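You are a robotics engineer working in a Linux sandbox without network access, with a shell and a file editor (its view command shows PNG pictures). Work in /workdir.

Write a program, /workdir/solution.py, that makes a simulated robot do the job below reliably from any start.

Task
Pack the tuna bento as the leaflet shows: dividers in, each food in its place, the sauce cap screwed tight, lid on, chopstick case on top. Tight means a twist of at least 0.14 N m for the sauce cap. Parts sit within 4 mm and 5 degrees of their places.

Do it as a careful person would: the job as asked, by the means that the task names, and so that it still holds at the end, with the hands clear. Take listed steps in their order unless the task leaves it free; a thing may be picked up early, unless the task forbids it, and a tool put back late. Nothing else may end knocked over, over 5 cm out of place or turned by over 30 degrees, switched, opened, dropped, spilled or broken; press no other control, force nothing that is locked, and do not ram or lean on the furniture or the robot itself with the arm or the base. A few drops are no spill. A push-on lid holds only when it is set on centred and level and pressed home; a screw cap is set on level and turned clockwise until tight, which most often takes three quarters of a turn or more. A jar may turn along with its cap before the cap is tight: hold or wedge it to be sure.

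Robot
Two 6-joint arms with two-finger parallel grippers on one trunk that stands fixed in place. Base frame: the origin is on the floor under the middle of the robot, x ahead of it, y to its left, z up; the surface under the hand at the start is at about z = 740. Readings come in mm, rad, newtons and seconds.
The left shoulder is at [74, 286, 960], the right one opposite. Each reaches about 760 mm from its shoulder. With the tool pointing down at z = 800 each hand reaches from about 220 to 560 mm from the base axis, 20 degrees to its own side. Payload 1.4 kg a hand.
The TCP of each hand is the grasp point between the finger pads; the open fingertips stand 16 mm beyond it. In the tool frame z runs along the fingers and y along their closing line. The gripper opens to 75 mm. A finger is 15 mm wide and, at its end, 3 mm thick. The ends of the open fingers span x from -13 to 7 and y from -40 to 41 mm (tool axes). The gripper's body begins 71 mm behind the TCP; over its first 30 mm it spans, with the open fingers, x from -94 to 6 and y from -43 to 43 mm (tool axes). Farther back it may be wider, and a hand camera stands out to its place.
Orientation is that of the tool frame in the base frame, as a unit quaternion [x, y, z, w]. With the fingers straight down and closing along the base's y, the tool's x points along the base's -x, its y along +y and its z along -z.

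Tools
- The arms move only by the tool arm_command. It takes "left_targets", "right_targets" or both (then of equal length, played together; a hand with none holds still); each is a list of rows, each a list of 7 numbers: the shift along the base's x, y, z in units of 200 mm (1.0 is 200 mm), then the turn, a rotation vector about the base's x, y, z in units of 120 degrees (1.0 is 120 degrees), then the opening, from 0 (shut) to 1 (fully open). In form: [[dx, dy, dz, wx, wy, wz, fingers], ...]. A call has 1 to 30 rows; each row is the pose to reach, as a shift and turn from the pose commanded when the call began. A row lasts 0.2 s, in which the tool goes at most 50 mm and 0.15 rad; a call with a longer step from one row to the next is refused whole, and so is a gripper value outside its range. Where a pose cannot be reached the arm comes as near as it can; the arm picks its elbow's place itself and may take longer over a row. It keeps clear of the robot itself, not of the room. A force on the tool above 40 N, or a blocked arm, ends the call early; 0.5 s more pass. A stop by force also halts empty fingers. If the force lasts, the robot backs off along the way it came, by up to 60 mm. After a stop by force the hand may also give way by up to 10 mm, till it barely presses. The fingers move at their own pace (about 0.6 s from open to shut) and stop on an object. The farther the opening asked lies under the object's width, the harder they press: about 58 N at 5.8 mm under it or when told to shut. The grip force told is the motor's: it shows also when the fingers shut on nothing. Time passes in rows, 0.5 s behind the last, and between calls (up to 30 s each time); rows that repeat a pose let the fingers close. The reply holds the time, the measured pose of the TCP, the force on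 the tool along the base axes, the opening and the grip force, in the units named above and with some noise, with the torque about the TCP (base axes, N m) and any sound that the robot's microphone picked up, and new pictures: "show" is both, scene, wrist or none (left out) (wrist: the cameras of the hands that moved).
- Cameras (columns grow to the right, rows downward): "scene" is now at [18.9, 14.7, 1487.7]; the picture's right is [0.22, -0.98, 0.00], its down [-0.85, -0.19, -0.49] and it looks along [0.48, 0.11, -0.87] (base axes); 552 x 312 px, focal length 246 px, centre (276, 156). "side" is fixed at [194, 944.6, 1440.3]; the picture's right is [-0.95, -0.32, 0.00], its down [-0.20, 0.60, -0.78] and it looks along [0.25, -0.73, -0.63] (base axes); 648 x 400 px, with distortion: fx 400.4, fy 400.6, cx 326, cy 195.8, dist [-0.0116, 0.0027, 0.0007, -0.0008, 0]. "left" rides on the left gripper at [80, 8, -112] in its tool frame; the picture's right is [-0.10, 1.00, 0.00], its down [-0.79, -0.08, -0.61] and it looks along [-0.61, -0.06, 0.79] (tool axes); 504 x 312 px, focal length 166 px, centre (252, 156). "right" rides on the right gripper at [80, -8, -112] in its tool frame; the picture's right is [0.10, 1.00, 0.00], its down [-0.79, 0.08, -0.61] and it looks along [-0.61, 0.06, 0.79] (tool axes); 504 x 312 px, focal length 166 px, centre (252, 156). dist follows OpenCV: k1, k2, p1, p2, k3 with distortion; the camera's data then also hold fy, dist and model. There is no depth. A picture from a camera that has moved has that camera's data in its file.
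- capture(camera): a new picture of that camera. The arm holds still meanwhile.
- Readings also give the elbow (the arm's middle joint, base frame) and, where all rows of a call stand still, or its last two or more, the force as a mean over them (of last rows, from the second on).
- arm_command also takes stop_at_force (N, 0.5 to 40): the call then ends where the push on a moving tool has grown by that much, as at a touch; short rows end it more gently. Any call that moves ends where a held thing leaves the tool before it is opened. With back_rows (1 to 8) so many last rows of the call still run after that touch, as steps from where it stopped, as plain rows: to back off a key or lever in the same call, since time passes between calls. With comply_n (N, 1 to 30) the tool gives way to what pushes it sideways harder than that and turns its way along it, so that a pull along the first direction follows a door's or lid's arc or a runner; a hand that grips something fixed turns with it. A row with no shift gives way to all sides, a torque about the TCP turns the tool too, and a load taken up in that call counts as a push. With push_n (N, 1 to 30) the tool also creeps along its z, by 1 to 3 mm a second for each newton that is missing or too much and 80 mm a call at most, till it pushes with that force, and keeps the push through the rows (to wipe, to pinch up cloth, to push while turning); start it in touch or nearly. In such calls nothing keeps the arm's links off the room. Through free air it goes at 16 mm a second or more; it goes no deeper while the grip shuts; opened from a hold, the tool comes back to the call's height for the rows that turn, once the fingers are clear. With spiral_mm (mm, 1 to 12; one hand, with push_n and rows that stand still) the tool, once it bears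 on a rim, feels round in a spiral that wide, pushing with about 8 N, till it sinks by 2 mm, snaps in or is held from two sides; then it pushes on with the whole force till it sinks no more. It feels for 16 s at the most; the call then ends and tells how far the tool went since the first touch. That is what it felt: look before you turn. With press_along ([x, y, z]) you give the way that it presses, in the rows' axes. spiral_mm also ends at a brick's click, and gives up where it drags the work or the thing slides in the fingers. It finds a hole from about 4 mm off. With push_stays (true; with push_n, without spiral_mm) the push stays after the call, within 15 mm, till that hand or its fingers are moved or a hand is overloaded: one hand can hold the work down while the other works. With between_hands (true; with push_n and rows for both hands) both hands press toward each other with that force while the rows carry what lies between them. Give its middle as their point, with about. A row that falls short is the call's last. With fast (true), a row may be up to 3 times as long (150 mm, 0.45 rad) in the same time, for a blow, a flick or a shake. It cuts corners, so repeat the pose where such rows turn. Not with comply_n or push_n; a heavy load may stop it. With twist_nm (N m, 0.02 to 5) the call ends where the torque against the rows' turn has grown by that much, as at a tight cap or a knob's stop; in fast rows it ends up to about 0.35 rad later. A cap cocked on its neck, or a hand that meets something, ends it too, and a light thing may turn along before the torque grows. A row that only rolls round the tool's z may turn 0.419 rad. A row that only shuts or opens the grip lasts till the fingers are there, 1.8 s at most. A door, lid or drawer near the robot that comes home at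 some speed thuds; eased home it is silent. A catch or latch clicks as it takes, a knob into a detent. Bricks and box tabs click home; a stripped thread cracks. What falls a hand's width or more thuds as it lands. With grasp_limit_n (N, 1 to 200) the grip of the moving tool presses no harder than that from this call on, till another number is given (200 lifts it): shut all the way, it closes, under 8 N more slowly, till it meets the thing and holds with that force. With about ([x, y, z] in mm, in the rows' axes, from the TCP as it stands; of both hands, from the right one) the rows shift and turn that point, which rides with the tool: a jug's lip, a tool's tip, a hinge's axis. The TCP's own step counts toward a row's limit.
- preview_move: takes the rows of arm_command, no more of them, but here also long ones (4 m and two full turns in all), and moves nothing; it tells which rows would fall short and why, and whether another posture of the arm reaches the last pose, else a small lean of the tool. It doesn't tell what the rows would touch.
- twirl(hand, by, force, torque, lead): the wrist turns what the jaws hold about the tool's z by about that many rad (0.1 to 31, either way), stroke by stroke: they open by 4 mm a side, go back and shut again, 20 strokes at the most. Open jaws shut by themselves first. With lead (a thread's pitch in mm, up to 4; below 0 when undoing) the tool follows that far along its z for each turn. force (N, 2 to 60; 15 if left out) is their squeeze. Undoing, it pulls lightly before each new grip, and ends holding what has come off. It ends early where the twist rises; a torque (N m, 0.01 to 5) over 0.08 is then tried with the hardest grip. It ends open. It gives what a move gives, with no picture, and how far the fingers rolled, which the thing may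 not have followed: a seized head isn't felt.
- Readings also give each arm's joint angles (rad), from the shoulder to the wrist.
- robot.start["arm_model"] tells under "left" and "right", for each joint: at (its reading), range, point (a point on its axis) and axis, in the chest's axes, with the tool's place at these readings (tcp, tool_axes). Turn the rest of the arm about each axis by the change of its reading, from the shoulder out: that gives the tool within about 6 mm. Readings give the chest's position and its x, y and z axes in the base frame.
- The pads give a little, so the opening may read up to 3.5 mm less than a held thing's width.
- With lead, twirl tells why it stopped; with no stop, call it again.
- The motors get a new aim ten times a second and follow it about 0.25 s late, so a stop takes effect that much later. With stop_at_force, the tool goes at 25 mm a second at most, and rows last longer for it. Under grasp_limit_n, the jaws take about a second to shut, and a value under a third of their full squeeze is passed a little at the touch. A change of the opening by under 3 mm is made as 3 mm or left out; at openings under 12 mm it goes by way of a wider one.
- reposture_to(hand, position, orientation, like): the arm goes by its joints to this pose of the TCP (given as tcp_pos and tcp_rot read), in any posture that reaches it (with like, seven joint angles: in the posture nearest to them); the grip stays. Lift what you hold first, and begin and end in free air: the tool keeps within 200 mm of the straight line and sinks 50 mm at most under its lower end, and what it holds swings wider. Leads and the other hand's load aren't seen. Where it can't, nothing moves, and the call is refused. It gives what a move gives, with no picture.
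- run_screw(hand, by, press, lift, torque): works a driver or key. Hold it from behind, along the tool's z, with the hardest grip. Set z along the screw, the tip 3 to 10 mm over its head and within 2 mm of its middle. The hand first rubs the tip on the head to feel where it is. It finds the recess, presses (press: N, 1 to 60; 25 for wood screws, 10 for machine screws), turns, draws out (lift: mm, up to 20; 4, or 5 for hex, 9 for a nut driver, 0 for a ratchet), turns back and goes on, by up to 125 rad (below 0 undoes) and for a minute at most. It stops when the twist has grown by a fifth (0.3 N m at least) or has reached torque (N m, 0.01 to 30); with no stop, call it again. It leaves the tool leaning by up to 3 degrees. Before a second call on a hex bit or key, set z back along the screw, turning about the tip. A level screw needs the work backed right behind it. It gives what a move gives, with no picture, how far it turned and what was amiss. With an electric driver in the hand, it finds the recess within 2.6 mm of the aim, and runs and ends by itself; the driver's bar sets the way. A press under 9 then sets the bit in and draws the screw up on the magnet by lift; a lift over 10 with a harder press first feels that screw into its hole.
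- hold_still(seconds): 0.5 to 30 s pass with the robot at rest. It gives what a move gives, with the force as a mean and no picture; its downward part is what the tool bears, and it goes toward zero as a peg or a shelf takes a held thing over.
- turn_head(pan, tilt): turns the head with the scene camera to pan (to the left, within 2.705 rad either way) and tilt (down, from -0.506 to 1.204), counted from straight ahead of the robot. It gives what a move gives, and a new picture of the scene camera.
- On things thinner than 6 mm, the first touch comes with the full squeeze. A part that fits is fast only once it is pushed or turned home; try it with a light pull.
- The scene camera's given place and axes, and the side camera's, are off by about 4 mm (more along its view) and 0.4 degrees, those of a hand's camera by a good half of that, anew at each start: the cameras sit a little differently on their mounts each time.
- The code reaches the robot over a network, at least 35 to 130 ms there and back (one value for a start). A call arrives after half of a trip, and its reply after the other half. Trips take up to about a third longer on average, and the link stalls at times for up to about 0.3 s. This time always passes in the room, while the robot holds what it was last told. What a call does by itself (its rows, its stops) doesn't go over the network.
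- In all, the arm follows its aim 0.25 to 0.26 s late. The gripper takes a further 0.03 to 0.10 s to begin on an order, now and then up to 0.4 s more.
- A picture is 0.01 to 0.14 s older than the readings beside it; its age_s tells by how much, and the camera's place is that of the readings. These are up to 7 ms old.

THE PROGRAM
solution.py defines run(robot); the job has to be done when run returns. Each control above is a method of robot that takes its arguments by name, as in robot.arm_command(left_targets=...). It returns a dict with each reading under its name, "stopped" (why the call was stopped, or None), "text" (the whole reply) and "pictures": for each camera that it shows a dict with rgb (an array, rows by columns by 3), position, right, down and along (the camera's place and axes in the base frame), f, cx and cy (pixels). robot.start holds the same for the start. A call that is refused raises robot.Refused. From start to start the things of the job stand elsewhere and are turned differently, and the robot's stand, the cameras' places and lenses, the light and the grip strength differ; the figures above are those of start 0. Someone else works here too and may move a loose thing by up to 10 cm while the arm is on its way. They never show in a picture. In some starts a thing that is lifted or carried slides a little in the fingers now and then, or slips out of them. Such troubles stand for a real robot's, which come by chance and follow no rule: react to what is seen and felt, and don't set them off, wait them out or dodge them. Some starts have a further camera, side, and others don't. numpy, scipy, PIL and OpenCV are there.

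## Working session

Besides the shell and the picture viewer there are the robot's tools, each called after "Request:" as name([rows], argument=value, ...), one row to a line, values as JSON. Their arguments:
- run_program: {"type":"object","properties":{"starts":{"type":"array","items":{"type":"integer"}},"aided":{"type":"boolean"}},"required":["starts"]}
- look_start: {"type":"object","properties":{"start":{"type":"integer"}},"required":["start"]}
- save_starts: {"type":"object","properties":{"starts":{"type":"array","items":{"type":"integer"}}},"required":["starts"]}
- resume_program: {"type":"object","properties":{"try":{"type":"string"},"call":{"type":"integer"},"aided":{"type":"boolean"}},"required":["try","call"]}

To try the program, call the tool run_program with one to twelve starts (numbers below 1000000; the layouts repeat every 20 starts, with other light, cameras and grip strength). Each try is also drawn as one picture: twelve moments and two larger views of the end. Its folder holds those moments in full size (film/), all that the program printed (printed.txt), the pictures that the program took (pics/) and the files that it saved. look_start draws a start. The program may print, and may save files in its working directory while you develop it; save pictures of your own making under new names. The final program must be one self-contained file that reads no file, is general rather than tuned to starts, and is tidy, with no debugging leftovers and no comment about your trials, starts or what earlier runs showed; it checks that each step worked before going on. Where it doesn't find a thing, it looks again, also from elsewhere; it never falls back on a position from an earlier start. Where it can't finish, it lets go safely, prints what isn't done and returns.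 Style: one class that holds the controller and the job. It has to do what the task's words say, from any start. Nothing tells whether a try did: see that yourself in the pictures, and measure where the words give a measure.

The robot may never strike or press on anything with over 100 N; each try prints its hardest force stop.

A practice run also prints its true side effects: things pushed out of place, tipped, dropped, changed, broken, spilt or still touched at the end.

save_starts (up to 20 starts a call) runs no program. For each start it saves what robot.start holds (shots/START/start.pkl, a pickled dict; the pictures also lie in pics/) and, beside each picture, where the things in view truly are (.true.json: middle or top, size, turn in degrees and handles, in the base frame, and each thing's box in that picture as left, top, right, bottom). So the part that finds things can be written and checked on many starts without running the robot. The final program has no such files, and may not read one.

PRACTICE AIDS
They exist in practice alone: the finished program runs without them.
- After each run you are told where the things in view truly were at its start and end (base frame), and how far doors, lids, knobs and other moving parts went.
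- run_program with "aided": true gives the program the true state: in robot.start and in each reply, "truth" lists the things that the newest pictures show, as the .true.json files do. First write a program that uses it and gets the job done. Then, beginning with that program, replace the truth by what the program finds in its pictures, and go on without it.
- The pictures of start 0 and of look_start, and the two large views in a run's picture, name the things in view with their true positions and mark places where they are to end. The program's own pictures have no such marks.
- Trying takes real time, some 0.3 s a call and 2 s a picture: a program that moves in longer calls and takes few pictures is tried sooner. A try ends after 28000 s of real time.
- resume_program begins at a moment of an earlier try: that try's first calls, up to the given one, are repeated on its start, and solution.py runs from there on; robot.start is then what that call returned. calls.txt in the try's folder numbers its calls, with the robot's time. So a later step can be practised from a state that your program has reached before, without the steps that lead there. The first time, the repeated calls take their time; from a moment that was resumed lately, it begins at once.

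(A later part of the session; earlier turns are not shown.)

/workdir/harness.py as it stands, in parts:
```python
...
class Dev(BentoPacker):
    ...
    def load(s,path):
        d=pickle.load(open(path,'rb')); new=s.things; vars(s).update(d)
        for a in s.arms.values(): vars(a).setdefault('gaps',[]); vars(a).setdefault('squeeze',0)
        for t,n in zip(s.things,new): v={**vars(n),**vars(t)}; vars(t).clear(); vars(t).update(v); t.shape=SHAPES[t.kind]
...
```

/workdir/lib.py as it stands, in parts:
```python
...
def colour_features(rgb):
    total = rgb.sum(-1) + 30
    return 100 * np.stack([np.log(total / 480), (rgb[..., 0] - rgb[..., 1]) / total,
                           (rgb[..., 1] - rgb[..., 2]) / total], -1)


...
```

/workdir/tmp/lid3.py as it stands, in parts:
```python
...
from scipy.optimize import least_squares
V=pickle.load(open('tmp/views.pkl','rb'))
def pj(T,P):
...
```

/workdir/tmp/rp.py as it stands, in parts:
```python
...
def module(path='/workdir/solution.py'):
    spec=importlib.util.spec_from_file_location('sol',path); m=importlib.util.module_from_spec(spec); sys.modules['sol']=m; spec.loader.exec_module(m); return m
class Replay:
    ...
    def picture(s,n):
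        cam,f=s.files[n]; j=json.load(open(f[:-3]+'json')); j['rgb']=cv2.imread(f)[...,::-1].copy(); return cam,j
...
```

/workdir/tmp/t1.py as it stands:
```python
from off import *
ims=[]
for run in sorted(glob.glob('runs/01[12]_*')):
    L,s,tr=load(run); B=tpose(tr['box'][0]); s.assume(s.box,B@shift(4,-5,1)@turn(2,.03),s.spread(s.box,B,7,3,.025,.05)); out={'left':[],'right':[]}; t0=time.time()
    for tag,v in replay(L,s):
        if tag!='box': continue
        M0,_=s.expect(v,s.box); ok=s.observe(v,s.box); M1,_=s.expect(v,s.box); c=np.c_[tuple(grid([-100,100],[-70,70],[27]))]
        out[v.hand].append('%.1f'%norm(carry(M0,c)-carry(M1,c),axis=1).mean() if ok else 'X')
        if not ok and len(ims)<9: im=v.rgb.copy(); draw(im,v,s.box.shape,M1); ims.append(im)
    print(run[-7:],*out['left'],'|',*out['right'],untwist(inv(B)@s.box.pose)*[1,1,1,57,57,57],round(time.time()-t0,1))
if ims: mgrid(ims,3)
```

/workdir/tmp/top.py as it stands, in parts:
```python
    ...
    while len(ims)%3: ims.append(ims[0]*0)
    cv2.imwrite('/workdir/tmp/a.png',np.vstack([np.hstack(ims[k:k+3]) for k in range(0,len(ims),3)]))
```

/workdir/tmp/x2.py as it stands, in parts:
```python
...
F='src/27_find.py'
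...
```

```bash
cd /workdir; cat src/17_match* src/27_find*
```

```text
def covered(view, blocks):
    """A copy of the view in which these blocks (camera frame) count as not seen."""
    rows, columns = view.free.shape
    v, u = grid(np.arange(2, rows, 4), np.arange(2, columns, 4))
    behind = hidden(np.zeros(3), 2e3 * np.c_[(np.c_[u, v] - view.centre) / view.f, np.ones(len(u))], blocks)
    behind = cv2.resize(behind.reshape(rows // 4, -1).astype(np.uint8), (columns, rows))
    return SimpleNamespace(**{**vars(view), 'free': view.free * (1 - behind)})


def resting_turns(kind, tumbled):
    """The ways in which a thing may lie, upright first, each with the height of its middle.

    Things that look alike from above and below, or from all sides, have fewer ways that can be told apart.
    """
    shape = SHAPES[kind]
    x, y, z = shape.half
    ways = [(np.eye(4), z)]
    if shape.small and kind not in ('rice ball', 'omelette', 'cap'):
        ways += [(turn(1, np.pi / 2), x)] + [(turn(1, np.pi), z)] * (tumbled and kind != 'roll')
    if kind.endswith('divider') and tumbled:
        ways += [(turn(0, np.pi / 2), y)]
    return ways


def outline_share(view, shape, pose, blocks):
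    """The share of the shape's edges that the picture shows at this pose (camera frame)."""
    _, pixels, normal, materials, crease = edge_points(view, shape, pose, blocks)
    if len(pixels) < 8:
        return 0.0
    return np.mean(find_edges(view, shape, pixels, normal, materials, crease, 2)[1] > 0)


def matches(sights, shape, rest, ground, count):
    """Places and yaws at which the shape's top, turned by `rest`, matches the pictures best.

    ground is a grid of points, CELL apart, at the height of that top.
    """
    cells, points = ground.shape[:2], ground.reshape(-1, 3).astype(np.float32)
    upward = (shape.normal[shape.face] @ rest[2, :3]).clip(0)
    materials = np.unique(shape.material[shape.face[upward > 0.3]])
    maps, weights = np.zeros((len(materials), len(points)), np.float32), 1e-4
    for view, to_camera, _ in sights:
        seen = carry(to_camera.astype(np.float32), points)
        bins, free = look_up(view, project(view, seen))
        weight = free * (seen[:, 2] > 30) * (view.f / norm(seen, axis=1))**2 * (unit(seen) @ to_camera[:3, 2])**4
        maps, weights = maps + LIKENESS[materials[:, None], bins] * weight, weights + weight
    maps = ((maps - 1e-4) / weights).astype(np.float32).reshape(-1, *cells)
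    maps -= np.array([cv2.GaussianBlur(each, (0, 0), 30 / CELL) for each in maps])
    reach = int(norm(shape.half) / CELL) + 1
    span = shape.period if rest[2, 2]**2 > 0.5 else 2 * np.pi
    best, best_yaw = np.full(cells, -np.inf), np.zeros(cells)
    for yaw in np.arange(0, span + 1e-3, min(0.5, 6 / shape.half.max())):
        spots = (carry(turn(2, yaw) @ rest, shape.points)[:, :2] / CELL).round().astype(int) + reach
        score = 0
        for material, likeness in zip(materials, maps):
            kernel = np.zeros((2 * reach + 1,) * 2, np.float32)
            np.add.at(kernel, tuple(spots.T), upward * (shape.material[shape.face] == material) * shape.patch)
            score = score + cv2.filter2D(likeness, -1, kernel, borderType=cv2.BORDER_CONSTANT)
        best_yaw[score > best], best = yaw, np.maximum(best, score)
    found = []
    while len(found) < count and best.max() > 0:
        cell = np.unravel_index(best.argmax(), cells)
        found.append(shift(*ground[cell][:2]) @ turn(2, best_yaw[cell]) @ rest)
        best[norm(ground - ground[cell], axis=2) < 24] = 0
    return found


    # ------------------------------------------------------------ finding

    def in_box(self, points):
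        if self.box.pose is None or self.box.holder:
            return np.zeros(points.shape[:-1], bool)
        local = (points[..., :2] - self.box.pose[:2, 3]) @ self.box.pose[:2, :2]
        return (abs(local) < self.box.shape.half[:2]).all(-1)

    def box_level(self):
        """The height at which things rest within the box's outline: on its floor, or on its lid."""
        return BOARD_Z + 27.5 + (FLOOR_Z if self.box.shape.lined else LID_Z - 1)

    def beyond_board(self, points):
        """How far these points lie outside the board's edge."""
        local = (points[..., :2] - self.board[:2, 3]) @ self.board[:2, :2]
        return (abs(local) - BOARD_HALF[:2]).max(-1)

    def outward(self, point):
        return unit(self.beyond_board(point + np.eye(3)) - self.beyond_board(point))

    def resting(self, thing, pose, height):
        """The ways in which the thing may rest at about this place and turn: poses, each with its covariance."""
        sideways, yaw = 4 + thing.shape.half.max() / 30, min(0.2, 5 / thing.shape.half.max())
        at = lambda level: shift(z=level + height - pose[2, 3]) @ pose
        flat = lambda level, up, tilt: (at(level), self.spread(thing, pose, sideways, up, tilt, yaw))
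        if self.board is None:
            return [flat(BOARD_Z, 3, 0.025)]
        if thing is not self.box and self.in_box(pose[:3, 3]):
            floor = self.box_level()
            return [flat(floor, 0.5, 0.01), flat(floor + 6, 5, 0.3), flat(floor + 24, 8, 0.3)]
        beyond = self.beyond_board(pose[:3, 3])
        if not thing.shape.small:
            corners = self.beyond_board(carry(pose, corner_points(thing.shape, 50)))
            if corners.max() < 0 or corners.min() > 10:
                return [flat(BOARD_Z if beyond < 0 else TABLE_Z, 0.5, 0.003)]
            return [flat(BOARD_Z - 1 if beyond < 0 else TABLE_Z + 3, 2, 0.025)]
        outward = self.outward(pose[:3, 3])
        reach = (corner_points(thing.shape) @ pose[:3, :3].T @ outward).max()
        ways = [flat(BOARD_Z, 0.7, 0.01)] * bool(beyond < 8) + [flat(TABLE_Z, 0.7, 0.01)] * bool(beyond > reach - 8)
        edge, axis = shift(*(pose[:3, 3] - beyond * outward)[:2], BOARD_Z), np.cross([0, 0, 1], outward)
        for spans in ((1.25, 1.12), (1.65, 1.4)) * bool(-2 < beyond < reach + 16):
            leaning, steeper = (edge @ twist(np.r_[0, 0, 0, np.arcsin(min(10 / (span * reach), 0.8)) * axis])
                                @ shift(*(span - 1) * reach * outward - pose[:3, 3] + [0, 0, height]) @ pose
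                                for span in spans)
            step = untwist(inv(leaning) @ steeper)
            ways.append((leaning, self.spread(thing, leaning, 3.5, 1, 0.02, yaw) + np.outer(step, step)))
        return ways

    def variants(self, thing, pose, count):
        """The ways in which the thing may rest at about this pose, on any of its sides, lying in so many directions."""
        place, ways = shift(*pose[:2, 3]) @ turn(2, np.arctan2(-pose[0, 1], pose[1, 1])), []
        for way, (rest, height) in enumerate(resting_turns(thing.kind, thing.tumbled)):
            if not way or thing.tumbled or self.beyond_board(pose[:3, 3]) > 0:
                directions = 1 if abs(rest[2, 2]) > 0.5 else 2 if thing.shape.period else count
                for yaw in np.arange(directions) * 2 * np.pi / directions:
                    ways += self.resting(thing, place @ turn(2, yaw) @ rest, height)[:2 if way else None]
        return ways

    def rated(self, sights, thing, pose, cov):
        """The best pose near this one, with how much the views that show it best speak for it."""
        def clarity(view, to_camera, _):
            points = carry(to_camera @ pose, thing.shape.points[::8])
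            return np.mean(look_up(view, project(view, points))[1] * (points[:, 2] > 30))**3 / norm(points.mean(0))

        fits, weights = [], np.array([clarity(*sight) for sight in sights])
        for k in np.argsort(-weights)[:min(3, (weights > 0.3 * weights.max()).sum())]:
            view, to_camera, blocks = sights[k]
            seen, area, share = search(view, thing.shape, to_camera @ pose, cov, blocks, self.rng)
            fits.append((weights[k], area, share, outline_share(view, thing.shape, seen, blocks), inv(to_camera) @ seen))
        if not fits:
            return SimpleNamespace(outline=0)
        weights, *figures, poses = (np.array(column) for column in zip(*fits))
        area, share, outline = np.average(figures, 1, weights)
        pose = poses[np.argmax(weights * figures[2] * figures[1])]
        return SimpleNamespace(kind=thing.kind, pose=pose, cov=cov, share=share, outline=outline,
                               merit=area * share * outline * (0.8 if tilt_of(pose) > 1 else 1))

    def candidates(self, views, thing, region, count):
        """Where in the region (least x and y, greatest x and y) a thing of this kind may be, the likeliest first."""
        sights, found = [], []
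        ground = np.stack(np.meshgrid(np.arange(*region[::2], CELL), np.arange(*region[1::2], CELL), BOARD_Z,
                                      indexing='ij'), -1)[:, :, 0]
        if thing.shape.small:
            ground[..., 2] += (TABLE_Z - BOARD_Z) * (self.beyond_board(ground) / 20).clip(0, 1)
        ground[self.in_box(ground), 2] = self.box_level()
        for view in views:
            camera = self.camera(view)
            into, half = blocks = self.blocks(camera, [thing])
            mask = (half[:, :2].min(1) < 50) | (not thing.shape.small)
            into, half = into[mask], half[mask]
            if self.leaflet:
                into, half = np.r_[into, [inv(self.leaflet[0]) @ camera]], np.r_[half, [self.leaflet[1]]]
            sights.append((covered(view, (into, half)), inv(camera), blocks))
        for way, (rest, height) in enumerate(resting_turns(thing.kind, thing.tumbled)):
            top = ground + [0, 0, 2 * height - 4 if thing.shape.small else height]
            for match in matches(sights, thing.shape, rest, top, count):
                if not way or thing.tumbled or self.beyond_board(match[:3, 3]) > 0:
                    found += [self.rated(sights, thing, *each) for each in self.variants(thing, match, 2)]
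        found = [each for each in found if each.outline > 0.3 and each.share * each.outline > 0.06]
        return sorted(found, key=lambda each: -each.merit)

    def forget(self, thing):
        if thing.pose is not None:
            rolled = bool(thing.kind in NARROW and tilt_of(self.where(thing)) > 1)
            thing.heading, thing.ambiguous = self.where(thing)[:3, 2 * rolled], thing.ambiguous or rolled
        thing.ambiguous = thing.ambiguous or thing.tumbled and thing.kind in NARROW
        thing.pose, thing.holder, thing.seated = None, None, False

    def vacant(self, thing, pose):
        return distances(carry(pose, corner_points(thing.shape) * 0.5), self.solids(room=False)).min() > 0

    def identify(self, views, things, region):
        """Gives these things the free places that suit them best in the views; returns those that got none."""
        missing, found = list(things), []
        for thing in missing:
            self.forget(thing)
        for kind in sorted({thing.kind for thing in missing}):
            alike = [thing for thing in missing if thing.kind == kind]
            found += self.candidates(views, alike[0], region, len(alike) + 3)
        for each in sorted(found, key=lambda each: -each.merit):
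            thing = next((thing for thing in missing if thing.kind == each.kind), None)
            if thing is not None and self.vacant(thing, each.pose):
                inside = thing is not self.box and self.in_box(each.pose[:3, 3])
                flip = turn(2, thing.shape.period * (each.pose[:3, 0] @ thing.heading < 0))
                axes = np.kron(np.eye(2), flip[:3, :3])
                self.assume(thing, each.pose @ flip, axes.T @ each.cov @ axes, 'box' if inside else None)
                self.noted(thing, each, found)
                missing = [other for other in missing if other is not thing]
        return missing

    def noted(self, thing, each, found):
        pass

    def look_over(self, hand, points, heights, count):
        """Pictures that show these points from near by and from several sides."""
        self.use(hand)
        arm, views = self.arms[hand], []
        tools, shows = self.outlooks(hand, points, heights)
        eyes = (tools @ CAMERA_MOUNT[hand])[:, :3, 3]
        rays, q = points - eyes[:, None], self.joints_for(hand, tools)
        worth = shows * np.minimum(160 / norm(rays, axis=2), 1) * (-4 * unit(rays)[..., 2] - 2.5).clip(0, 1)
        rays = unit(rays)
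        for _ in range(3 * count):
            gain = lambda some: worth[some].sum(1) * (1 - 0.08 * abs(q[some] - arm.q).max(1))
            best = np.argsort(-gain(np.arange(len(q))))[:40]
            if len(views) == count or not worth[best].any():
                break
            blocks = self.blocks(without=[thing for thing in self.things if thing.shape.small])
            clear = self.clearance(tools[best], self.bulk(hand, 75)) > arm.margin
            worth[best] *= clear[:, None] * ~np.array([hidden(eye, points, blocks) for eye in eyes[best]])
            best = best[np.argmax(gain(best))]
            if worth[best].any() and self.travel(hand, q[best], 75):
                views.append(self.picture(hand))
                self.take_bearings(views[-1])
                worth *= np.where(worth[best] > 0, 0.6 * (1 - (rays * rays[best]).sum(2).clip(0)**6), 1)
            worth[best] = 0
        return views

    def take_bearings(self, view):
        """Whatever large things the view shows keep the arm's errors known."""
        for thing in self.known():
            near = norm((self.where(thing) - self.camera(view))[:3, 3]) < (650 if thing is self.box else 330)
            if near and not (thing.shape.small or thing.doubtful or thing.holder) and self.shown(view, thing) > 0.5:
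                self.observe(view, thing)

    def nearer_hand(self, point):
        return 'left' if point[1] > 0 else 'right'

    def views_round(self, thing, point, radius):
        """Pictures that show the thing if it is within this radius of the point, and that area's bounds."""
        extent, low = (radius, 800) if thing.shape.small else (radius + 100, 890)
        spots = np.c_[tuple(grid(*(np.linspace(-0.7, 0.7, 4) * extent + point[k] for k in (0, 1)), [BOARD_Z + 25]))]
        views = self.look_over(self.nearer_hand(point), spots, (low, low + 60 + radius / 2), 2 + (radius > 50))
        return views, np.r_[point[:2] - radius, point[:2] + radius]

    def look_for(self, thing, point, radius):
        """Looks for the thing within this radius of the point, and tells how well the pictures bear it out."""
        views, region = self.views_round(thing, point, radius)
        if not views or self.identify(views, [thing], region):
            return 0
        self.examined = thing
        return self.choose(views, thing, self.variants(thing, self.where(thing), 12))

    def table_views(self, count):
        """Pictures of the whole working area, and that area's bounds."""
        x, y = self.board[:2, 3]
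        region = np.array([x - 210, y - 560, x + 230, y + 680])
        spots = np.c_[tuple(grid(np.arange(*region[::2], 55), np.arange(*region[1::2], 55), [BOARD_Z + 15]))]
        sides = {'left': spots[:, 1] > y - 60, 'right': spots[:, 1] < y}
        return [view for hand in SIDE for view in self.look_over(hand, spots[sides[hand]], (900, 1010), count)], region

    def likely_spots(self, thing, views, region):
        spots = []
        for each in self.candidates(views, thing, region, 6) if views else []:
            if self.vacant(thing, each.pose) and all(norm(each.pose[:3, 3] - spot) > 25 for spot in spots):
                spots.append(each.pose[:3, 3])
        return spots

    def leads(self, thing):
        """Where to look for the thing, within what radius and how sure to be of it: where it was, then round about,
        then all over the table.  Wood and lacquer may pass for tuna, which therefore has to be seen better."""
        sure = 0.44 if thing.kind == 'tuna' else 0.3
        if thing.pose is not None:
            point = self.where(thing)[:3, 3]
            yield point, 30 if thing.shape.small else 140, sure
            if thing.shape.small:
                for spot in self.likely_spots(thing, *self.views_round(thing, point, 140))[:2]:
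                    yield spot, 30, sure
        for needed in (sure, 0.3):
            for spot in self.likely_spots(thing, *self.table_views(5))[:4]:
                yield spot, 30, needed
            thing.tumbled = True

    def locate(self, thing):
        """Makes sure where an unknown or doubtful thing is."""
        if thing.holder in SIDE or thing.pose is not None and not thing.doubtful:
            return
        if any(self.held('left') is each for each in (self.box, self.lid)):
            self.unload('left')
        for point, radius, needed in self.leads(thing):
            if self.look_for(thing, point, radius) > needed:
                thing.doubtful = False
                return
            self.forget(thing)
        thing.ignored = True
        raise RuntimeError(f'the {thing.kind} is not to be found')

    def survey(self):
        """Finds the box and the dividers' rack from the head, learns the arms' errors there, then finds the rest."""
        for hand in SIDE:
            self.park(hand)
        rack = SimpleNamespace(kind='rack', shape=SHAPES['rack'], tumbled=False)
        for pan, tilt in ((0.1, 1.05), (0.4, 0.95), (-0.2, 0.95), (0.1, 0.8)):
            views = [self.view_of('scene', self.robot.turn_head(pan=pan, tilt=tilt)['pictures']['scene'])]
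            if not self.identify(views, [self.box], (200, -400, 800, 600)):
                racks = self.candidates(views, rack, (200, -400, 800, 600), 4)
                if racks:
                    break
        else:
            raise RuntimeError('the box and the dividers are not to be found')
        slot = shift(*racks[0].pose[:2, 3], BOARD_Z + 17) @ turn(2, wrap(yaw_of(racks[0].pose) + np.pi / 2, np.pi))
        self.set_room(slot @ shift(38))
        pose = slot @ shift(38) @ turn(2, np.pi / 2)
        head_error = np.zeros((len(self.cov), 2))
        for thing, pose, yaw in ((self.dividers[0], pose, 0.02), (self.box, self.box.pose, 0.04)):
            pose = shift(*pose[:2, 3], BOARD_Z + thing.shape.half[2]) @ turn(2, yaw_of(pose))
            self.assume(thing, pose, self.spread(thing, pose, 4, 0.5, 0.003, yaw))
            head_error[thing.rows[:3]] = 8 * pose[:2, :3].T
        self.cov += head_error @ head_error.T
        for hand in SIDE:
            self.calibrate(hand)
            self.set_room(self.dividers[0].pose @ turn(2, -np.pi / 2))
            for divider, y in zip(self.dividers[1:], (38, 76)):
                pose = self.dividers[0].pose @ shift(y=y)
                self.assume(divider, pose, self.spread(divider, pose, 4, 0.5, 0.004, 0.015))
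        views, region = self.table_views(5)
        self.set_room(self.dividers[0].pose @ turn(2, -np.pi / 2))
        self.identify(views, [self.lid, self.case], region)
        self.identify(views, [thing for thing in self.things if thing.shape.small], region)
        for thing in self.known([self.box] + self.dividers):
            thing.doubtful = self.beyond_board(thing.pose[:3, 3]) > -14 or thing is self.pot
            across = thing.pose[:3, 0] @ self.outward(thing.pose[:3, 3])
            if thing.kind == 'rice ball' and thing.doubtful and abs(across) > 0.45:
                self.assume(thing, *self.resting(thing, levelled(thing.shape, thing.pose)[0] @ turn(2, np.pi * (across < 0)), 14.5)[0])
                thing.ambiguous = True
```

```bash
cd /workdir; cat exp/t1.py; cat tmp/rp.py; cat tmp/r1.py; head -c 1500 runs/035_start16/log.txt; ls runs/035_start16
```

```text
def experiment(s):
    s.quiet=True; go(s,'survey'); s.say([e for e in map(s.error,s.things) if e])
    th=s.of('tuna')[0]; p=np.array([228.,-378,751]); out=[]
    off=s.dividers[0].pose[:3,3]-s.truth('long divider')[0]['centre'] if s.truth('long divider') else 0
    for radius in (30,30,140):
        views,region=s.views_round(th,p,radius); out.append((radius,[(v.n,v.camera,s.camera(v),v.width,v.gains) for v in views],region))
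    views,region=s.table_views(5); out.append((999,[(v.n,v.camera,s.camera(v),v.width,v.gains) for v in views],region))
    pickle.dump(out,open('views.pkl','wb')); s.save('views')
"""replay(run, phase, until): re-runs the dev build on a try's recorded replies; returns the packer at that call"""
import os,sys,pickle,glob,json,importlib.util,cv2,numpy as np
os.environ['OMP_NUM_THREADS']=os.environ['OPENBLAS_NUM_THREADS']='1'
def stream(path):
    f=open(path,'rb')
    while True:
        try: yield pickle.load(f)
        except Exception: return
class Stop(BaseException): pass
def module(path='/workdir/solution.py'):
    spec=importlib.util.spec_from_file_location('sol',path); m=importlib.util.module_from_spec(spec); sys.modules['sol']=m; spec.loader.exec_module(m); return m
class Replay:
    class Refused(Exception): pass
    def __init__(s,run,until):
        s.run=run; s.until=until; s.calls={c[0]:c for c in stream(run+'/calls.pkl')}; s.n=0
        s.start=s.calls[0][3] if 0 in s.calls else pickle.load(open('/workdir/shots/%s/start.pkl'%run.split('start')[-1],'rb')); s.files={}
        for cam in('left','right','scene'):
            F=sorted([f for f in glob.glob(f'{run}/pics/*_{cam}.png') if '/000_' not in f],key=lambda f:int(f.split('/')[-1].split('_')[0]))
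            N=[n for n,name,kw,r in s.calls.values() if kw.get('camera')==cam or(name=='turn_head' and cam=='scene')]
            s.files.update({n:(cam,f) for n,f in zip(N[::-1],F[::-1])})
    def picture(s,n):
        cam,f=s.files[n]; j=json.load(open(f[:-3]+'json')); j['rgb']=cv2.imread(f)[...,::-1].copy(); return cam,j
    def __getattr__(s,name):
        def call(**kw):
            s.n+=1
            if s.n>s.until: raise Stop
            if s.n not in s.calls: raise s.Refused('recorded')
            _,was,_,r=s.calls[s.n]; r=dict(r)
            if was!=name: print('DIVERGED at',s.n,was,name); raise Stop
            if s.n in s.files: cam,j=s.picture(s.n); r['pictures']={cam:j}
            return r
        return call
def replay(m,run,phase,until,hook=None):
    run='/workdir/runs/'+run.replace('_','_start'); os.makedirs('/workdir/tmp/rp',exist_ok=True); os.chdir('/workdir/tmp/rp')
    m.Dev.save=lambda s,name:None; r=Replay(run,until); s=m.Dev(r); s.quiet=True; N=list(m.phases(s)); k=N.index(phase)
    if k:
        s.load(f'{run}/{N[k-1]}.state'); r.n=s.robot.n=int([l for l in open(run+'/log.txt') if '===== '+phase in l][0].split(']')[0][1:])
    if hook: hook(s)
    try: m.go(s,*N[k:])
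    except Stop: pass
    os.chdir('/workdir'); return s
from rp import *
m=module('/workdir/tmp/sol033.py'); K={}
def hook(s):
    old=s.candidates
    def cand(views,thing,region,count):
        f=old(views,thing,region,count); K['views'],K['region']=views,region
        if thing.kind in('pot','roll'): [print(thing.kind,e.pose[:3,3],'tilt %.0f share %.2f outline %.2f merit %.0f'%(m.tilt_of(e.pose)*57.3,e.share,e.outline,e.merit)) for e in f[:6]]
        return f
    s.candidates=cand
s=replay(m,'033_6','survey',59,hook)
for t in s.things: print(t.kind,None if t.pose is None else s.where(t)[:3,3])
print([v.n for v in K['views']])
[0] t=0 ===== survey
[35] t=91 table views
[57] t=138 state saved survey
[57] t=138 ['tuna off 499 dz -7 tilt 90/0 yaw 65', 'rice ball off 23 dz -6 tilt 0/15 yaw 0']
[71] t=181 table views
[94] t=234 state saved views
calls.pkl
calls.txt
film
film.png
log.txt
obs.pkl
pics
printed.txt
solution.py
survey.stamp
survey.state
views.pkl
views.stamp
views.state
```

```bash
cd /workdir; cat tmp/v4.py; cat > tmp/t2.py <<'EOF'
from rp import *
import itertools
rows=[]
for st in (16,36,56,76):
    run=f'/workdir/runs/035_start{st}'; V=pickle.load(open(run+'/views.pkl','rb')); r=Replay(run,999); tiles=[]
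    for radius,views,region in V[:3]:
        for n,cam,pose,w,g in views:
            _,j=r.picture(n); p=np.linalg.inv(pose)@[228,-378,751,1]; u,v=p[:2]/p[2]*j['f']+[j['cx'],j['cy']]
            im=cv2.copyMakeBorder(j['rgb'],60,60,60,60,cv2.BORDER_CONSTANT); u,v=int(np.clip(u,0,503)),int(np.clip(v,0,311))
            t=cv2.resize(im[v+15:v+105,u+15:u+105],(200,200),interpolation=cv2.INTER_CUBIC); cv2.putText(t,f'{st}:{n}',(3,14),0,0.45,(0,0,255),1); tiles.append(t)
    rows.append(np.hstack((tiles+[tiles[0]*0]*7)[:7]))
cv2.imwrite('/workdir/tmp/a.png',np.vstack(rows)[...,::-1])
EOF
python tmp/t2.py
```

```text
"""v4.py [-kK] [-cX,Y,W,H] RUN_S:N[:cam] ... -> raw pictures, zoomed"""
from ob import *
k=next((float(a[2:]) for a in sys.argv if a[:2]=='-k'),1); c=next(([int(x) for x in a[2:].split(',')] for a in sys.argv if a[:2]=='-c'),[0,0,504,312]); ims=[]
for a in sys.argv[1:]:
    if a[0]=='-': continue
    r,n,*cam=a.split(':'); F=files('runs/'+r.replace('_','_start'),(cam or ['left'])[0]); n=max(m for m in F if m<=int(n))
    im=cv2.resize(cv2.imread(F[n])[c[1]:c[1]+c[3],c[0]:c[0]+c[2]],None,fx=k,fy=k,interpolation=cv2.INTER_CUBIC); cv2.putText(im,f'{r} {n}',(3,14),0,.5,(0,255,255),1); ims.append(im)
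w=min(len(ims),max(1,1620//ims[0].shape[1]))
while len(ims)%w: ims.append(ims[0]*0)
cv2.imwrite('tmp/a.png',np.vstack([np.hstack(ims[j:j+w]) for j in range(0,len(ims),w)]))
```

View /workdir/tmp/a.png

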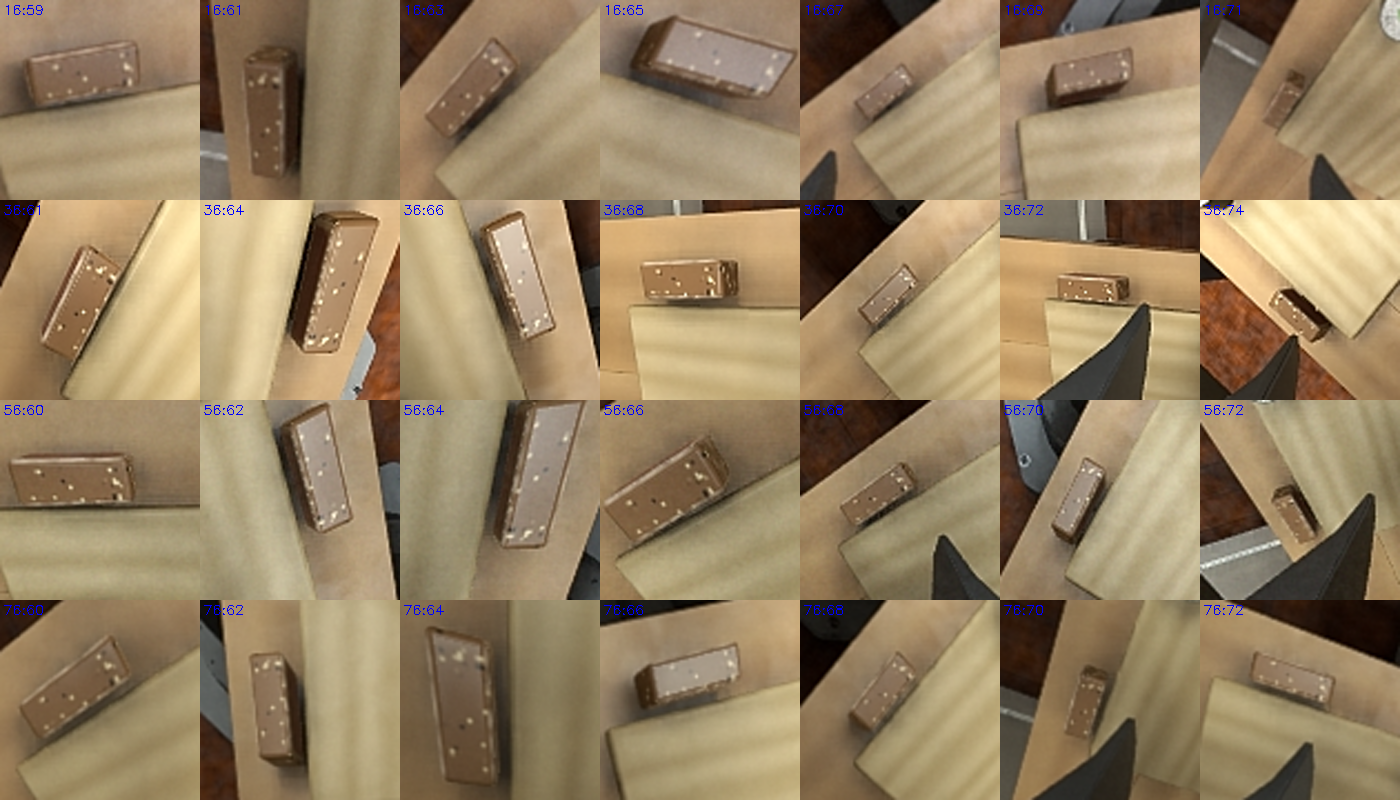

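```bash
cd /workdir; ./build.sh exp/j1.py; cat > tmp/t3.py <<'EOF'
from rp import *
m=module()
C={16:[(82,73),(270,120),(472,88),(715,55),(885,90),(1090,72),(1283,105)],36:[(85,300),(338,285),(518,275),(675,278),(888,295),(1088,285),(1298,315)],
56:[(70,480),(318,465),(530,470),(660,490),(878,495),(1080,495),(1295,515)],76:[(75,690),(272,705),(462,710),(695,672),(885,690),(1088,702),(1292,678)]}
A=[]
for row,st in enumerate((16,36,56,76)):
    run=f'/workdir/runs/035_start{st}'; V=pickle.load(open(run+'/views.pkl','rb')); r=Replay(run,999); k=0
    for radius,views,region in V[:3]:
        for n,cam,pose,w,g in views:
            _,j=r.picture(n); p=np.linalg.inv(pose)@[228,-378,751,1]; u,v=p[:2]/p[2]*j['f']+[j['cx'],j['cy']]; u,v=int(np.clip(u,0,503)),int(np.clip(v,0,311))
            x,y=C[st][k]; x=int(u-45+(x-200*k)*.45); y=int(v-45+(y-200*row)*.45); k+=1
            rgb=j['rgb'].astype(np.float32)*(g*105/j['rgb'].mean()); F=m.colour_features(cv2.GaussianBlur(rgb,(0,0),.5))
            f=F[y-2:y+3,x-2:x+3].reshape(-1,3); A.append(f)
            near=F[max(y-40,0):y+40,max(x-40,0):x+40].reshape(-1,3); t=near[(near[:,1]>6)&(near[:,2]>8)&(near[:,0]>-60)]
            print(st,n,np.median(f,0).round(1),'table',np.median(t,0).round(1))
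A=np.concatenate(A); print(A.mean(0),A.std(0),np.corrcoef(A.T))
EOF
python tmp/t3.py; sed -n 1,200p src/25_track.py
```

```text
16 59 [-34.5   7.    5.6] table [-47.6   7.9   8.3]
16 61 [-49.4  10.6   9.7] table [-25.4   8.1   9.2]
16 63 [-47.7   8.4   7.2] table [-22.6   7.2   8.5]
16 65 [0.6 2.4 2. ] table [-56.1   7.8   8.3]
16 67 [-24.    6.    4.6] table [-15.2   7.2   8.2]
16 69 [-30.6   5.7   4.6] table [-31.    7.3   8.1]
16 71 [-42.9   9.1   8.1] table [-10.4   7.8   8.9]
36 61 [-32.3  10.    8.8] table [-24.3   7.6   8.8]
36 64 [-2.2  6.6  6.3] table [-49.2  18.3   9.9]
36 66 [33.6  2.7  2. ] table [-38.4   8.8   8.9]
36 68 [-33.8   9.5   9.3] table [-12.6   7.1   9.2]
36 70 [-16.1   4.7   4.2] table [-12.7   6.5   8.3]
36 72 [-24.9   9.8   9.6] table [-1.2  7.   9.1]
36 74 [-5.9  8.   8. ] table [-39.1  17.5   9.2]
56 60 [-42.3   9.7   9.2] table [-24.    7.4   8.7]
56 62 [14.5  3.9  3. ] table [-40.3   9.6   9.2]
56 64 [14.7  3.8  2.8] table [-37.9   9.2   9.5]
56 66 [-60.6  10.2   9.4] table [-28.6   7.    8.7]
56 68 [-48.2   8.8   7.1] table [-23.7   7.1   8.7]
56 70 [-8.6  4.   3.2] table [-21.6   6.2   8.1]
56 72 [-21.   10.1   9.1] table [2.8 6.8 8.5]
76 60 [-48.    8.6   7.7] table [-23.8   7.3   8.4]
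76 62 [-2.9  6.2  5.7] table [-4.2  6.6  8.2]
76 64 [-35.6   8.1   6.6] table [-28.6   7.6   8.6]
76 66 [7.8 2.3 2. ] table [0.7 6.3 8.1]
76 68 [-14.    6.6   5. ] table [-24.8   7.5   8.3]
76 70 [-39.3   9.7   8.4] table [-12.5   7.2   8.6]
76 72 [5.  5.2 4.4] table [8.8 6.5 8.3]
[-20.7   7.    6.2] [24.7  2.7  2.6] [[ 1.  -0.8 -0.8]
 [-0.8  1.   1. ]
 [-0.8  1.   1. ]]
    # ------------------------------------------------------------ seeing

    def view_of(self, camera, picture):
        view = make_view(picture)
        if camera in self.arms:
            arm = self.arms[camera]
            tool = view.pose @ inv(CAMERA_MOUNT[camera])
            arm.gaps.append((forward(camera, arm.q) - tool)[:3, 3])
            self.joints_moved(arm, inverse(camera, shift(*np.median(arm.gaps[-41:], 0)) @ tool))
            view.hand, view.q, view.slack = camera, arm.q, arm.slack
            mask_hand(view, arm.width)
        spots = np.c_[tuple(grid(np.linspace(-0.9, 0.9, 30), np.linspace(-0.95, 0.95, 70), [1]))] * BOARD_HALF
        board = shift(470, 80, BOARD_Z - 5) if self.board is None else self.board
        pixels, seen = look_up(view, project(view, carry(inv(self.camera(view)) @ board, spots)))
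        balance = board_balance(pixels[seen])
        if balance is not None:
            self.gains.setdefault(camera, []).append(balance)
        develop(view, picture['rgb'], np.median(self.gains.get(camera, [np.ones(3)])[-9:], 0))
        return view

    def picture(self, hand):
        """A view from the hand's camera, taken again if the arm had not yet come to rest."""
        for _ in range(3):
            before = self.arms[hand].q
            view = self.view_of(hand, self.robot.capture(camera=hand)['pictures'][hand])
            if abs(view.q - before).max() < 0.01:
                break
        return view

    def camera(self, view):
        if view.hand is None:
            return view.pose
        errors = self.arms[view.hand].errors
        return true_tool(view.hand, view.q, view.slack, errors) @ true_mount(view.hand, errors)

    def frame(self, holder):
        """A thing's pose is kept in the frame of what holds it: a hand, the box, or None for the room."""
        return np.eye(4) if holder is None else self.where(self.box) if holder == 'box' else self.tool(holder)

    def where(self, thing):
        return self.frame(thing.holder) @ thing.pose

    def known(self, without=()):
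        return [thing for thing in self.things if thing.pose is not None and thing not in without
                and (thing.holder != 'box' or self.box.pose is not None)]

    def blocks(self, frame=np.eye(4), without=()):
        """The boxes that stand for all known things but these, in this frame."""
        known = self.known(without)
        into = [shift(*-thing.shape.boxes[:, 0].T) @ inv(self.where(thing)) @ frame for thing in known]
        return (np.concatenate(into + [np.zeros((0, 4, 4))]),
                np.concatenate([thing.shape.boxes[:, 1] for thing in known] + [np.zeros((0, 3))]))

    def spread(self, thing, pose, sideways, up, tilt, yaw):
        """Covariance in a thing's own frame, from spreads along and about the room's axes."""
        yaw = yaw if thing.shape.period or tilt_of(pose) > 1 else 0
        axes = np.kron(np.eye(2), pose[:3, :3])
        return axes.T @ np.diag(np.square([sideways, sideways, up, tilt, tilt, yaw])) @ axes

    def assume(self, thing, pose, cov, holder=None):
        """Starts a thing's estimate afresh from its pose in the room."""
        thing.pose, thing.holder, thing.ignored = inv(self.frame(holder)) @ pose, holder, False
        self.cov[thing.rows], self.cov[:, thing.rows] = 0, 0
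        self.cov[np.ix_(thing.rows, thing.rows)] = cov

    def loosen(self, thing, sideways, up=0.0, tilt=0.0, yaw=0.0):
        self.cov[np.ix_(thing.rows, thing.rows)] += self.spread(thing, self.where(thing), sideways, up, tilt, yaw)

    def expect(self, view, thing, change=np.zeros(84)):
        """The thing's pose in the camera's frame, and its slopes by the arms' errors, the box's pose and its own."""
        changes = change + np.vstack([np.zeros(84), 1e-5 * np.eye(84)])
        errors = {hand: arm.errors + changes[:, arm.rows] for hand, arm in self.arms.items()}
        camera = true_tool(view.hand, view.q, view.slack, errors[view.hand]) @ true_mount(view.hand, errors[view.hand])
        frame = np.eye(4)
        if thing.holder == 'box':
            frame = self.where(self.box) @ twist(changes[:, self.box.rows])
        elif thing.holder:
            arm = self.arms[thing.holder]
            frame = true_tool(thing.holder, arm.q, arm.slack, errors[thing.holder])
        poses = inv(camera) @ frame @ thing.pose @ twist(changes[:, 78:])
        return poses[0], untwist(inv(poses[0]) @ poses[1:]).T / 1e-5

    def fuse(self, view, thing, seen, info):
        """Kalman update with a pose seen by a hand's camera.  Returns how unlikely it was, or None if it is refused."""
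        rows = np.r_[:78, thing.rows]
        ray, (depth, tilt) = inv(seen)[:3, 3], (0.5, 0.8) if thing.holder == view.hand else (0.05, 0.04)
        shaded = thing.holder == 'box' and thing.shape.small and thing not in (self.pot, self.cap)
        noise = np.diag(np.square([1.5 if shaded else 0.15] * 3
                                  + [tilt if thing.shape.small else 0.2 / thing.shape.half.max()] * 3))
        noise[:3, :3] += np.outer(ray, ray) * depth**2 * thing.shape.small
        change = np.zeros(len(self.cov))
        for _ in range(3):
            expected, slopes = self.expect(view, thing, change[rows])
            news = untwist(inv(expected) @ seen) + slopes @ change[rows]
            shared = self.cov[:, rows] @ slopes.T
            narrowing = np.eye(6) + info @ (1.01 * slopes @ shared[rows] + noise)
            trust = np.linalg.solve(narrowing, info)
            change = shared @ trust @ news
        if news @ trust @ news > 35:
            return None
        self.cov = self.cov - shared @ trust @ shared.T
        self.cov = (self.cov + self.cov.T) / 2
        for arm in self.arms.values():
            arm.errors = arm.errors + change[arm.rows]
        for other in self.things:
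            if other.pose is not None:
                other.pose = other.pose @ twist(change[other.rows])
        return news @ trust @ news + np.linalg.slogdet(narrowing)[1]

    def observe(self, view, thing):
        """Looks for the thing where it is expected and takes in what the view shows.

        Returns how well the view bears the estimate out, or 0 if the thing isn't there.
        """
        rows, shape = np.r_[:78, thing.rows], thing.shape
        pose, slopes = self.expect(view, thing)
        cov = slopes @ self.cov[np.ix_(rows, rows)] @ slopes.T
        blocks = self.blocks(self.camera(view), [thing])
        if thing.holder == view.hand and self.arms[view.hand].width > 18:
            view = SimpleNamespace(**{**vars(view), 'free': np.ones_like(view.free)})
        blur = np.sqrt(np.trace(cov[:3, :3]) + np.trace(cov[3:, 3:]) * shape.half.max()**2)
        start, _, share = search(view, shape, pose, cov, blocks, self.rng, int(np.clip(2 * np.log(blur), 0, 7)))
        if blur > 8:
            cov = cov * (8 / blur)**2 + np.diag(np.square([1.5] * 3 + [0.015] * 3))
        starts = [(start, (3, 2, 2) if shape.small or blur < 4 else (8, 5, 3, 2, 2))]
        starts += [(pose, (5, 3, 2, 2))] * (shape.small or shape.lined)
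        starts += [(start, (16, 10, 6, 3, 2, 2))] * bool(shape.lined and blur > 12)
        seen, info, found = max((fit_edges(view, shape, each, 4 * cov, blocks, reaches) for each, reaches in starts),
                                key=lambda fit: fit[2])
        self.stats = share, found, start, seen
        if shape.lined:
            needed = 0.25 if self.lid.holder == view.hand else 0.42
        else:
            needed = 0.55 if share < 0.2 else 0.4 if shape.small else 0.3
        if found < needed:
            return 0
        surprise = self.fuse(view, thing, seen, info)
        return 0 if surprise is None else found * np.exp(-surprise / 70)

    def snapshot(self):
        return self.cov.copy(), [thing.pose for thing in self.things], [arm.errors.copy() for arm in self.arms.values()]

    def restore(self, cov, poses, errors):
        self.cov = cov.copy()
        for thing, pose in zip(self.things, poses):
            thing.pose = pose
        for arm, values in zip(self.arms.values(), errors):
            arm.errors = values.copy()

    def choose(self, views, thing, ways):
        """Keeps that one of the ways (pose, covariance) for the thing which the views bear out best, and tells how well."""
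        trials = [(0, self.snapshot())]
        for pose, cov in ways:
            self.assume(thing, pose, cov, thing.holder)
            likelihood = 1 - 0.1 * tilt_of(pose) * (thing.tumbled and tilt_of(pose) > 1)
            trials.append((likelihood * sum(self.observe(view, thing) for view in views), self.snapshot()))
            self.restore(*trials[0][1])
        merit, state = max(trials, key=lambda trial: trial[0])
        self.restore(*state)
        self.merits = [trial[0] for trial in trials]
        return merit / len(views)

    def shown(self, view, thing):
        """The share of the thing's outline that ought to show in the view."""
        camera = self.camera(view)
        points = carry(inv(camera) @ self.where(thing), corner_points(thing.shape) * [1, 1, 0] + [0, 0, thing.shape.half[2]])
        free = look_up(view, project(view, points))[1] & (points[:, 2] > 30)
        return np.mean(free & ~hidden(np.zeros(3), points, self.blocks(camera, [thing])))
```

```bash
cd /workdir; cat harness.py; cat exp/j1.py; cat tmp/ed.py
```

```text
# ======== dev harness
import sys, pickle, time, traceback
np.set_printoptions(precision=1, suppress=True, linewidth=170)
NAME={'closed box':'box','bento box':'box','seared tuna slice':'tuna','omelette slice':'omelette','cucumber roll':'roll','bento lid':'lid'}
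U=np.array([1,1,1,1/DEG,1/DEG,1/DEG])
def tpose(t): return shift(*t['centre'])@turn(2,t['yaw']*DEG)
class Tap:
    def __init__(s,robot): s._r=robot; s.start=robot.start; s.Refused=robot.Refused; s.n=0; s.t=robot.start.get('t',0); s.last=dict(robot.start); s.f=open('calls.pkl','wb'); s.packer=None; MOCK or pickle.dump((0,'start',{},{k:v for k,v in robot.start.items() if k not in('pictures',)}),s.f)
    def __getattr__(s,name):
        def call(**kw):
            s.n+=1
            try: r=getattr(s._r,name)(**kw)
            except s.Refused as e: print(f'[{s.n}] REFUSED',name,str(e)[:200]); raise
            s.last.update({k:v for k,v in r.items() if k!='pictures'}); s.t=r.get('t',s.t); s.pics=r.get('pictures')
            odd={k:v for k,v in r.items() if 'out of reach' in k or 'sound' in k or 'hear' in k or (k=='stopped' and v)}
            if 'push_n' in kw: odd=r['text'].split('chest')[-1][-400:]
            if odd: print(f'[{s.n}] t={s.t}',name,str(odd)[:400])
            pickle.dump((s.n,name,kw,{k:v for k,v in r.items() if k not in('pictures','truth')}),s.f); s.f.flush()
            return r
        return call
class Dev(BentoPacker):
    def __init__(s,robot):
        s.obs=open('obs.pkl','wb'); s.quiet=False; s.t0=time.time(); super().__init__(Tap(robot))
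    def say(s,*a): print(f'[{s.robot.n}] t={s.robot.t:.0f}',*a)
    def truth(s,kind): return [t for t in s.robot.last.get('truth',[]) if NAME.get(t['name'],t['name'])==kind]
    def of(s,kind): return [t for t in s.things if t.kind==kind]
    def from_truth(s):
        for kind in set(KINDS):
            for th,t in zip(s.of(kind),sorted(s.truth(kind),key=lambda t:-t['centre'][0])):
                P=tpose(t); flat=t['tilt']==0; s.assume(th,P,s.spread(th,P,4,.6 if flat else 3,.005 if flat else .03 if t['tilt']<5 else .3,.03))
        s.set_room(shift(*s.of('long divider')[0].pose[:3,3]))
    def view_of(s,camera,picture):
        v=super().view_of(camera,picture); v.n=s.robot.n; v.camera=camera; v.width=s.arms[camera].width if camera in s.arms else 0; v.gains=np.median(s.gains.get(camera,[np.ones(3)])[-9:],0); return v
    def observe(s,view,thing,*a,**k):
        rows=np.r_[:78,thing.rows]; M0,J=s.expect(view,thing); cov=J@s.cov[np.ix_(rows,rows)]@J.T; blocks=s.blocks(s.camera(view),[thing])
        ok=super().observe(view,thing,*a,**k); M1,_=s.expect(view,thing)
        pickle.dump(dict(n=view.n,hand=view.hand,width=view.width,gains=view.gains,kind=thing.kind,held=thing.holder,stats=s.stats[:2],M0=M0,M1=M1,cov=cov,ok=ok,blocks=blocks,cam=s.camera(view)),s.obs); s.obs.flush()
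        if not(s.quiet and ok): s.say(' see',thing.kind,thing.holder or '',untwist(inv(M0)@M1)*U if ok else 'FAILED %.2f %.2f'%s.stats[:2])
        return ok
    def layout(s):
        T=pickle.load(open('/workdir/tmp/truths.pkl','rb')); box=lambda L:np.array([t['centre'] for t in L if t['name']=='bento box'][0])
        return min(range(20),key=lambda n:norm(box(T[n])-box(s.robot.start['truth'])))
    def force(s,hand='left'): return np.array(s.robot.last.get(hand+'_mean force',s.robot.last[hand+'_ft_force']))
    def save(s,name):
        pickle.dump({k:v for k,v in vars(s).items() if k not in('robot','obs','t0')},open(name+'.state','wb')); s.say('state saved',name); open(name+'.stamp','w').write(repr((s.robot.t,list(s.robot.last['left_tcp_pos']))))
    def load(s,path):
        d=pickle.load(open(path,'rb')); new=s.things; vars(s).update(d)
        for a in s.arms.values(): vars(a).setdefault('gaps',[]); vars(a).setdefault('squeeze',0)
        for t,n in zip(s.things,new): v={**vars(n),**vars(t)}; vars(t).clear(); vars(t).update(v); t.shape=SHAPES[t.kind]
    def hold_pot(s):
        s.fingers('right',0,grasp_limit_n=30); s.say(' HOLD POT',s.arms['right'].width); return super().hold_pot()
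    def drag_box(s): s.say('DRAG',s.where(s.box)[:3,3],s.box_cost,s.box_costs(s.where(s.box)[None])); super().drag_box(); s.say(' dragged',s.where(s.box)[:3,3],s.box_cost)
    def take(s,th,way):
        if th.holder!=way.hand:
            g=way.grip; T=s.where(th)@g.pose; a=untwist(inv(g.pose)@g.held)[3:]/DEG
            s.say('PICK',th.kind,way.hand,s.where(th)[:3,3],'tilt %.0f tool tilt %.0f askew %.0f open %.0f/%.0f cost %.1f/%.1f'%(tilt_of(s.where(th))/DEG,tilt_of(T@FLIP)/DEG,norm(a),g.opening,g.width,g.cost,way.cost),'->',way.goal[:3,3],'yaw %.0f tilt %.0f'%(yaw_of(way.goal)/DEG,tilt_of(way.goal)/DEG))
        return super().take(th,way)
    def true_off(s,th):
        T=s.truth(th.kind); B=s.truth('box')
        if not T or not B or th.place is None: return ''
        B=tpose(B[0]); B=B@turn(2,np.pi*(B[:3,0]@s.where(s.box)[:3,0]<0)); t=min(T,key=lambda t:norm(t['centre']-(B@th.place)[:3,3])); d=inv(th.place)@inv(B)@tpose(t)
        return 'true %s yaw %.0f tilt %.0f'%(d[:3,3].round(0),wrap(yaw_of(d),np.pi)/DEG*bool(th.shape.period),t['tilt'])
    def inspect(s,things):
        for th in things:
            super().inspect([th]); d=inv(th.place)@th.pose
            s.say('SITS' if s.sits(th) else 'OFF',th.kind,d[:3,3],'yaw %.1f tilt %.1f'%(wrap(yaw_of(d),np.pi)/DEG*bool(th.shape.period),tilt_of(d)/DEG),'doubt'*bool(th.doubtful),s.true_off(th))
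    def grasp(s,h,th,g):
        m=s.miss(h,s.where(th)@g.pose)*U
        try: super().grasp(h,th,g)
        finally: s.say(' grasp miss',m,'width',s.arms[h].width,'force',s.robot.last.get(h+'_grip_force'))
    def release(s,h,goal,holder,sw):
        th=s.held(h)
        if holder: s.say(' release',untwist(inv(s.frame(holder)@goal)@s.where(th))*U,'width',s.arms[h].width,s.true_off(th))
        return super().release(h,goal,holder,sw)
    def gauge(s,b,g,w): s.say(' GAUGE',b.kind,'%.1f'%(s.arms[b.holder].width+.25*s.arms[b.holder].squeeze),g.width,[t['tilt'] for t in sorted(s.truth(b.kind),key=lambda t:norm(t['centre']-s.where(b)[:3,3]))[:1]]); super().gauge(b,g,w)
    def offsets(s,th,goal):
        h=super().offsets(th,goal); s.say(' height %.1f'%h[:,2].max(),untwist(inv(s.where(s.box)@goal)@s.where(th))*U,s.force()); return h
    def back_off(s):
        s.setbacks=getattr(s,'setbacks',0)+1; s.say('setback',s.setbacks)
        if s.setbacks>LIMIT: raise KeyError('too many setbacks')
        super().back_off()
    def table_views(s,count):
        s.sweeps=getattr(s,'sweeps',0)+1; s.say('table views')
        if s.sweeps>LIMIT+1: raise KeyError('too many sweeps')
        return super().table_views(count)
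    def look_for(s,th,p,r):
        s.merits=[]; n=s.robot.n; ok=super().look_for(th,p,r); s.say(' look for',th.kind,p,r,'from',n,'%.2f'%ok,'' if th.pose is None else 'tilt %.0f'%(tilt_of(s.where(th))/DEG)); return ok
    def sees_pot(s,goal):
        ok=super().sees_pot(goal); s.say(' SEES POT',ok,s.pot.pose[:3,3],'%.2f %.2f'%s.stats[:2]); return ok
    def turn_down(s,arc):
        th=s.held('left'); rel=lambda:(inv(s.where(s.box))@s.where(th))[:3,3]-arc[0,:3,3]; old=s.approach; out=[rel()]
        def approach(*a): old(*a); out.append(rel()); out.append('F%.0f'%s.force()[2])
        s.approach=approach
        try: super().turn_down(arc)
        finally: del s.approach; s.say(' TURN',th.kind,len(arc),*out)
    def noted(s,thing,each,found):
        if not s.quiet: s.say(' noted',thing.kind,each.pose[:3,3],'tilt %.0f share %.2f outline %.2f merit %.0f'%(tilt_of(each.pose)/DEG,each.share,each.outline,each.merit))
    def error(s,th):
        T=[t for t in s.robot.last.get('truth',[]) if NAME.get(t['name'],t['name'])==th.kind] or [t for t in s.robot.start.get('truth',[]) if NAME.get(t['name'],t['name'])==th.kind]
        if th.pose is None: return th.kind+' MISSING'
        if not T: return ''
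        P=s.where(th); t=min(T,key=lambda t:norm(t['centre']-P[:3,3])); d=P[:3,3]-t['centre']; tl=tilt_of(P)/DEG; dy=abs(wrap(yaw_of(P)-t['yaw']*DEG,np.pi))/DEG*bool(th.shape.period)
        return f"{th.kind} off {norm(d[:2]):.0f} dz {d[2]:.0f} tilt {tl:.0f}/{t['tilt']:.0f} yaw {dy:.0f}" if norm(d[:2])>20 or abs(tl-t['tilt'])>8 or(dy>8 and tl<45) else ''
MOCK=False; LIMIT=5
def phases(s):
    def pack(*kinds): return lambda:[s.pack(k) for k in kinds]
    return dict(survey=s.survey,box=lambda:s.attempt('box',s.place_box),dividers=pack('long divider','short divider'),fan=lambda:s.attempt('fan',s.face_fan),
        tuna=pack('tuna'),omelette=pack('omelette'),rice=pack('rice ball'),cups=pack('ginger cup','bean cup'),rolls=pack('roll'),pot=pack('pot'),
        cap=lambda:s.attempt('cap',s.seal_pot),check=lambda:s.attempt('check',s.check_over),lid=pack('lid'),case=pack('case'))
def go(s,*names):
    for name in names or phases(s):
        s.say('=====',name); s.setbacks=s.sweeps=0; phases(s)[name](); s.save(name); s.done=name
def resume(s):
    import glob
    for f in sorted(glob.glob('/workdir/runs/*/*.stamp'))[::-1]:
        if open(f).read()==repr((s.robot.start['t'],list(s.robot.start['left_tcp_pos']))):
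            s.load(f[:-5]+'state'); s.quiet=True; s.say('loaded',f); N=list(phases(s)); name=f.split('/')[-1][:-6]
            return N[N.index(name)+1:] if name in N else N
    return list(phases(s))
def run(robot):
    import contextlib
    s=Dev(robot); s.done=''; err=''
    with open('log.txt','w',buffering=1) as f, contextlib.redirect_stdout(sys.stdout if MOCK else f):
        try: experiment(s)
        except Exception: print(traceback.format_exc()); err=traceback.format_exc().splitlines()[-1]
    s.say('done',s.done,err,'real',round(time.time()-s.t0),'cpu',round(time.process_time()))
def experiment(s):
    s.quiet=True; go(s,*resume(s))
import os; os.chdir('/workdir')
def sub(path, old, new):
    s=open(path).read(); assert old in s, (path, old[:60]); open(path,'w').write(s.replace(old,new,1))
def between(path, a, b, new):
    s=open(path).read(); i=s.index(a); j=s.index(b,i) if b else len(s); open(path,'w').write(s[:i]+new+s[j:])
```

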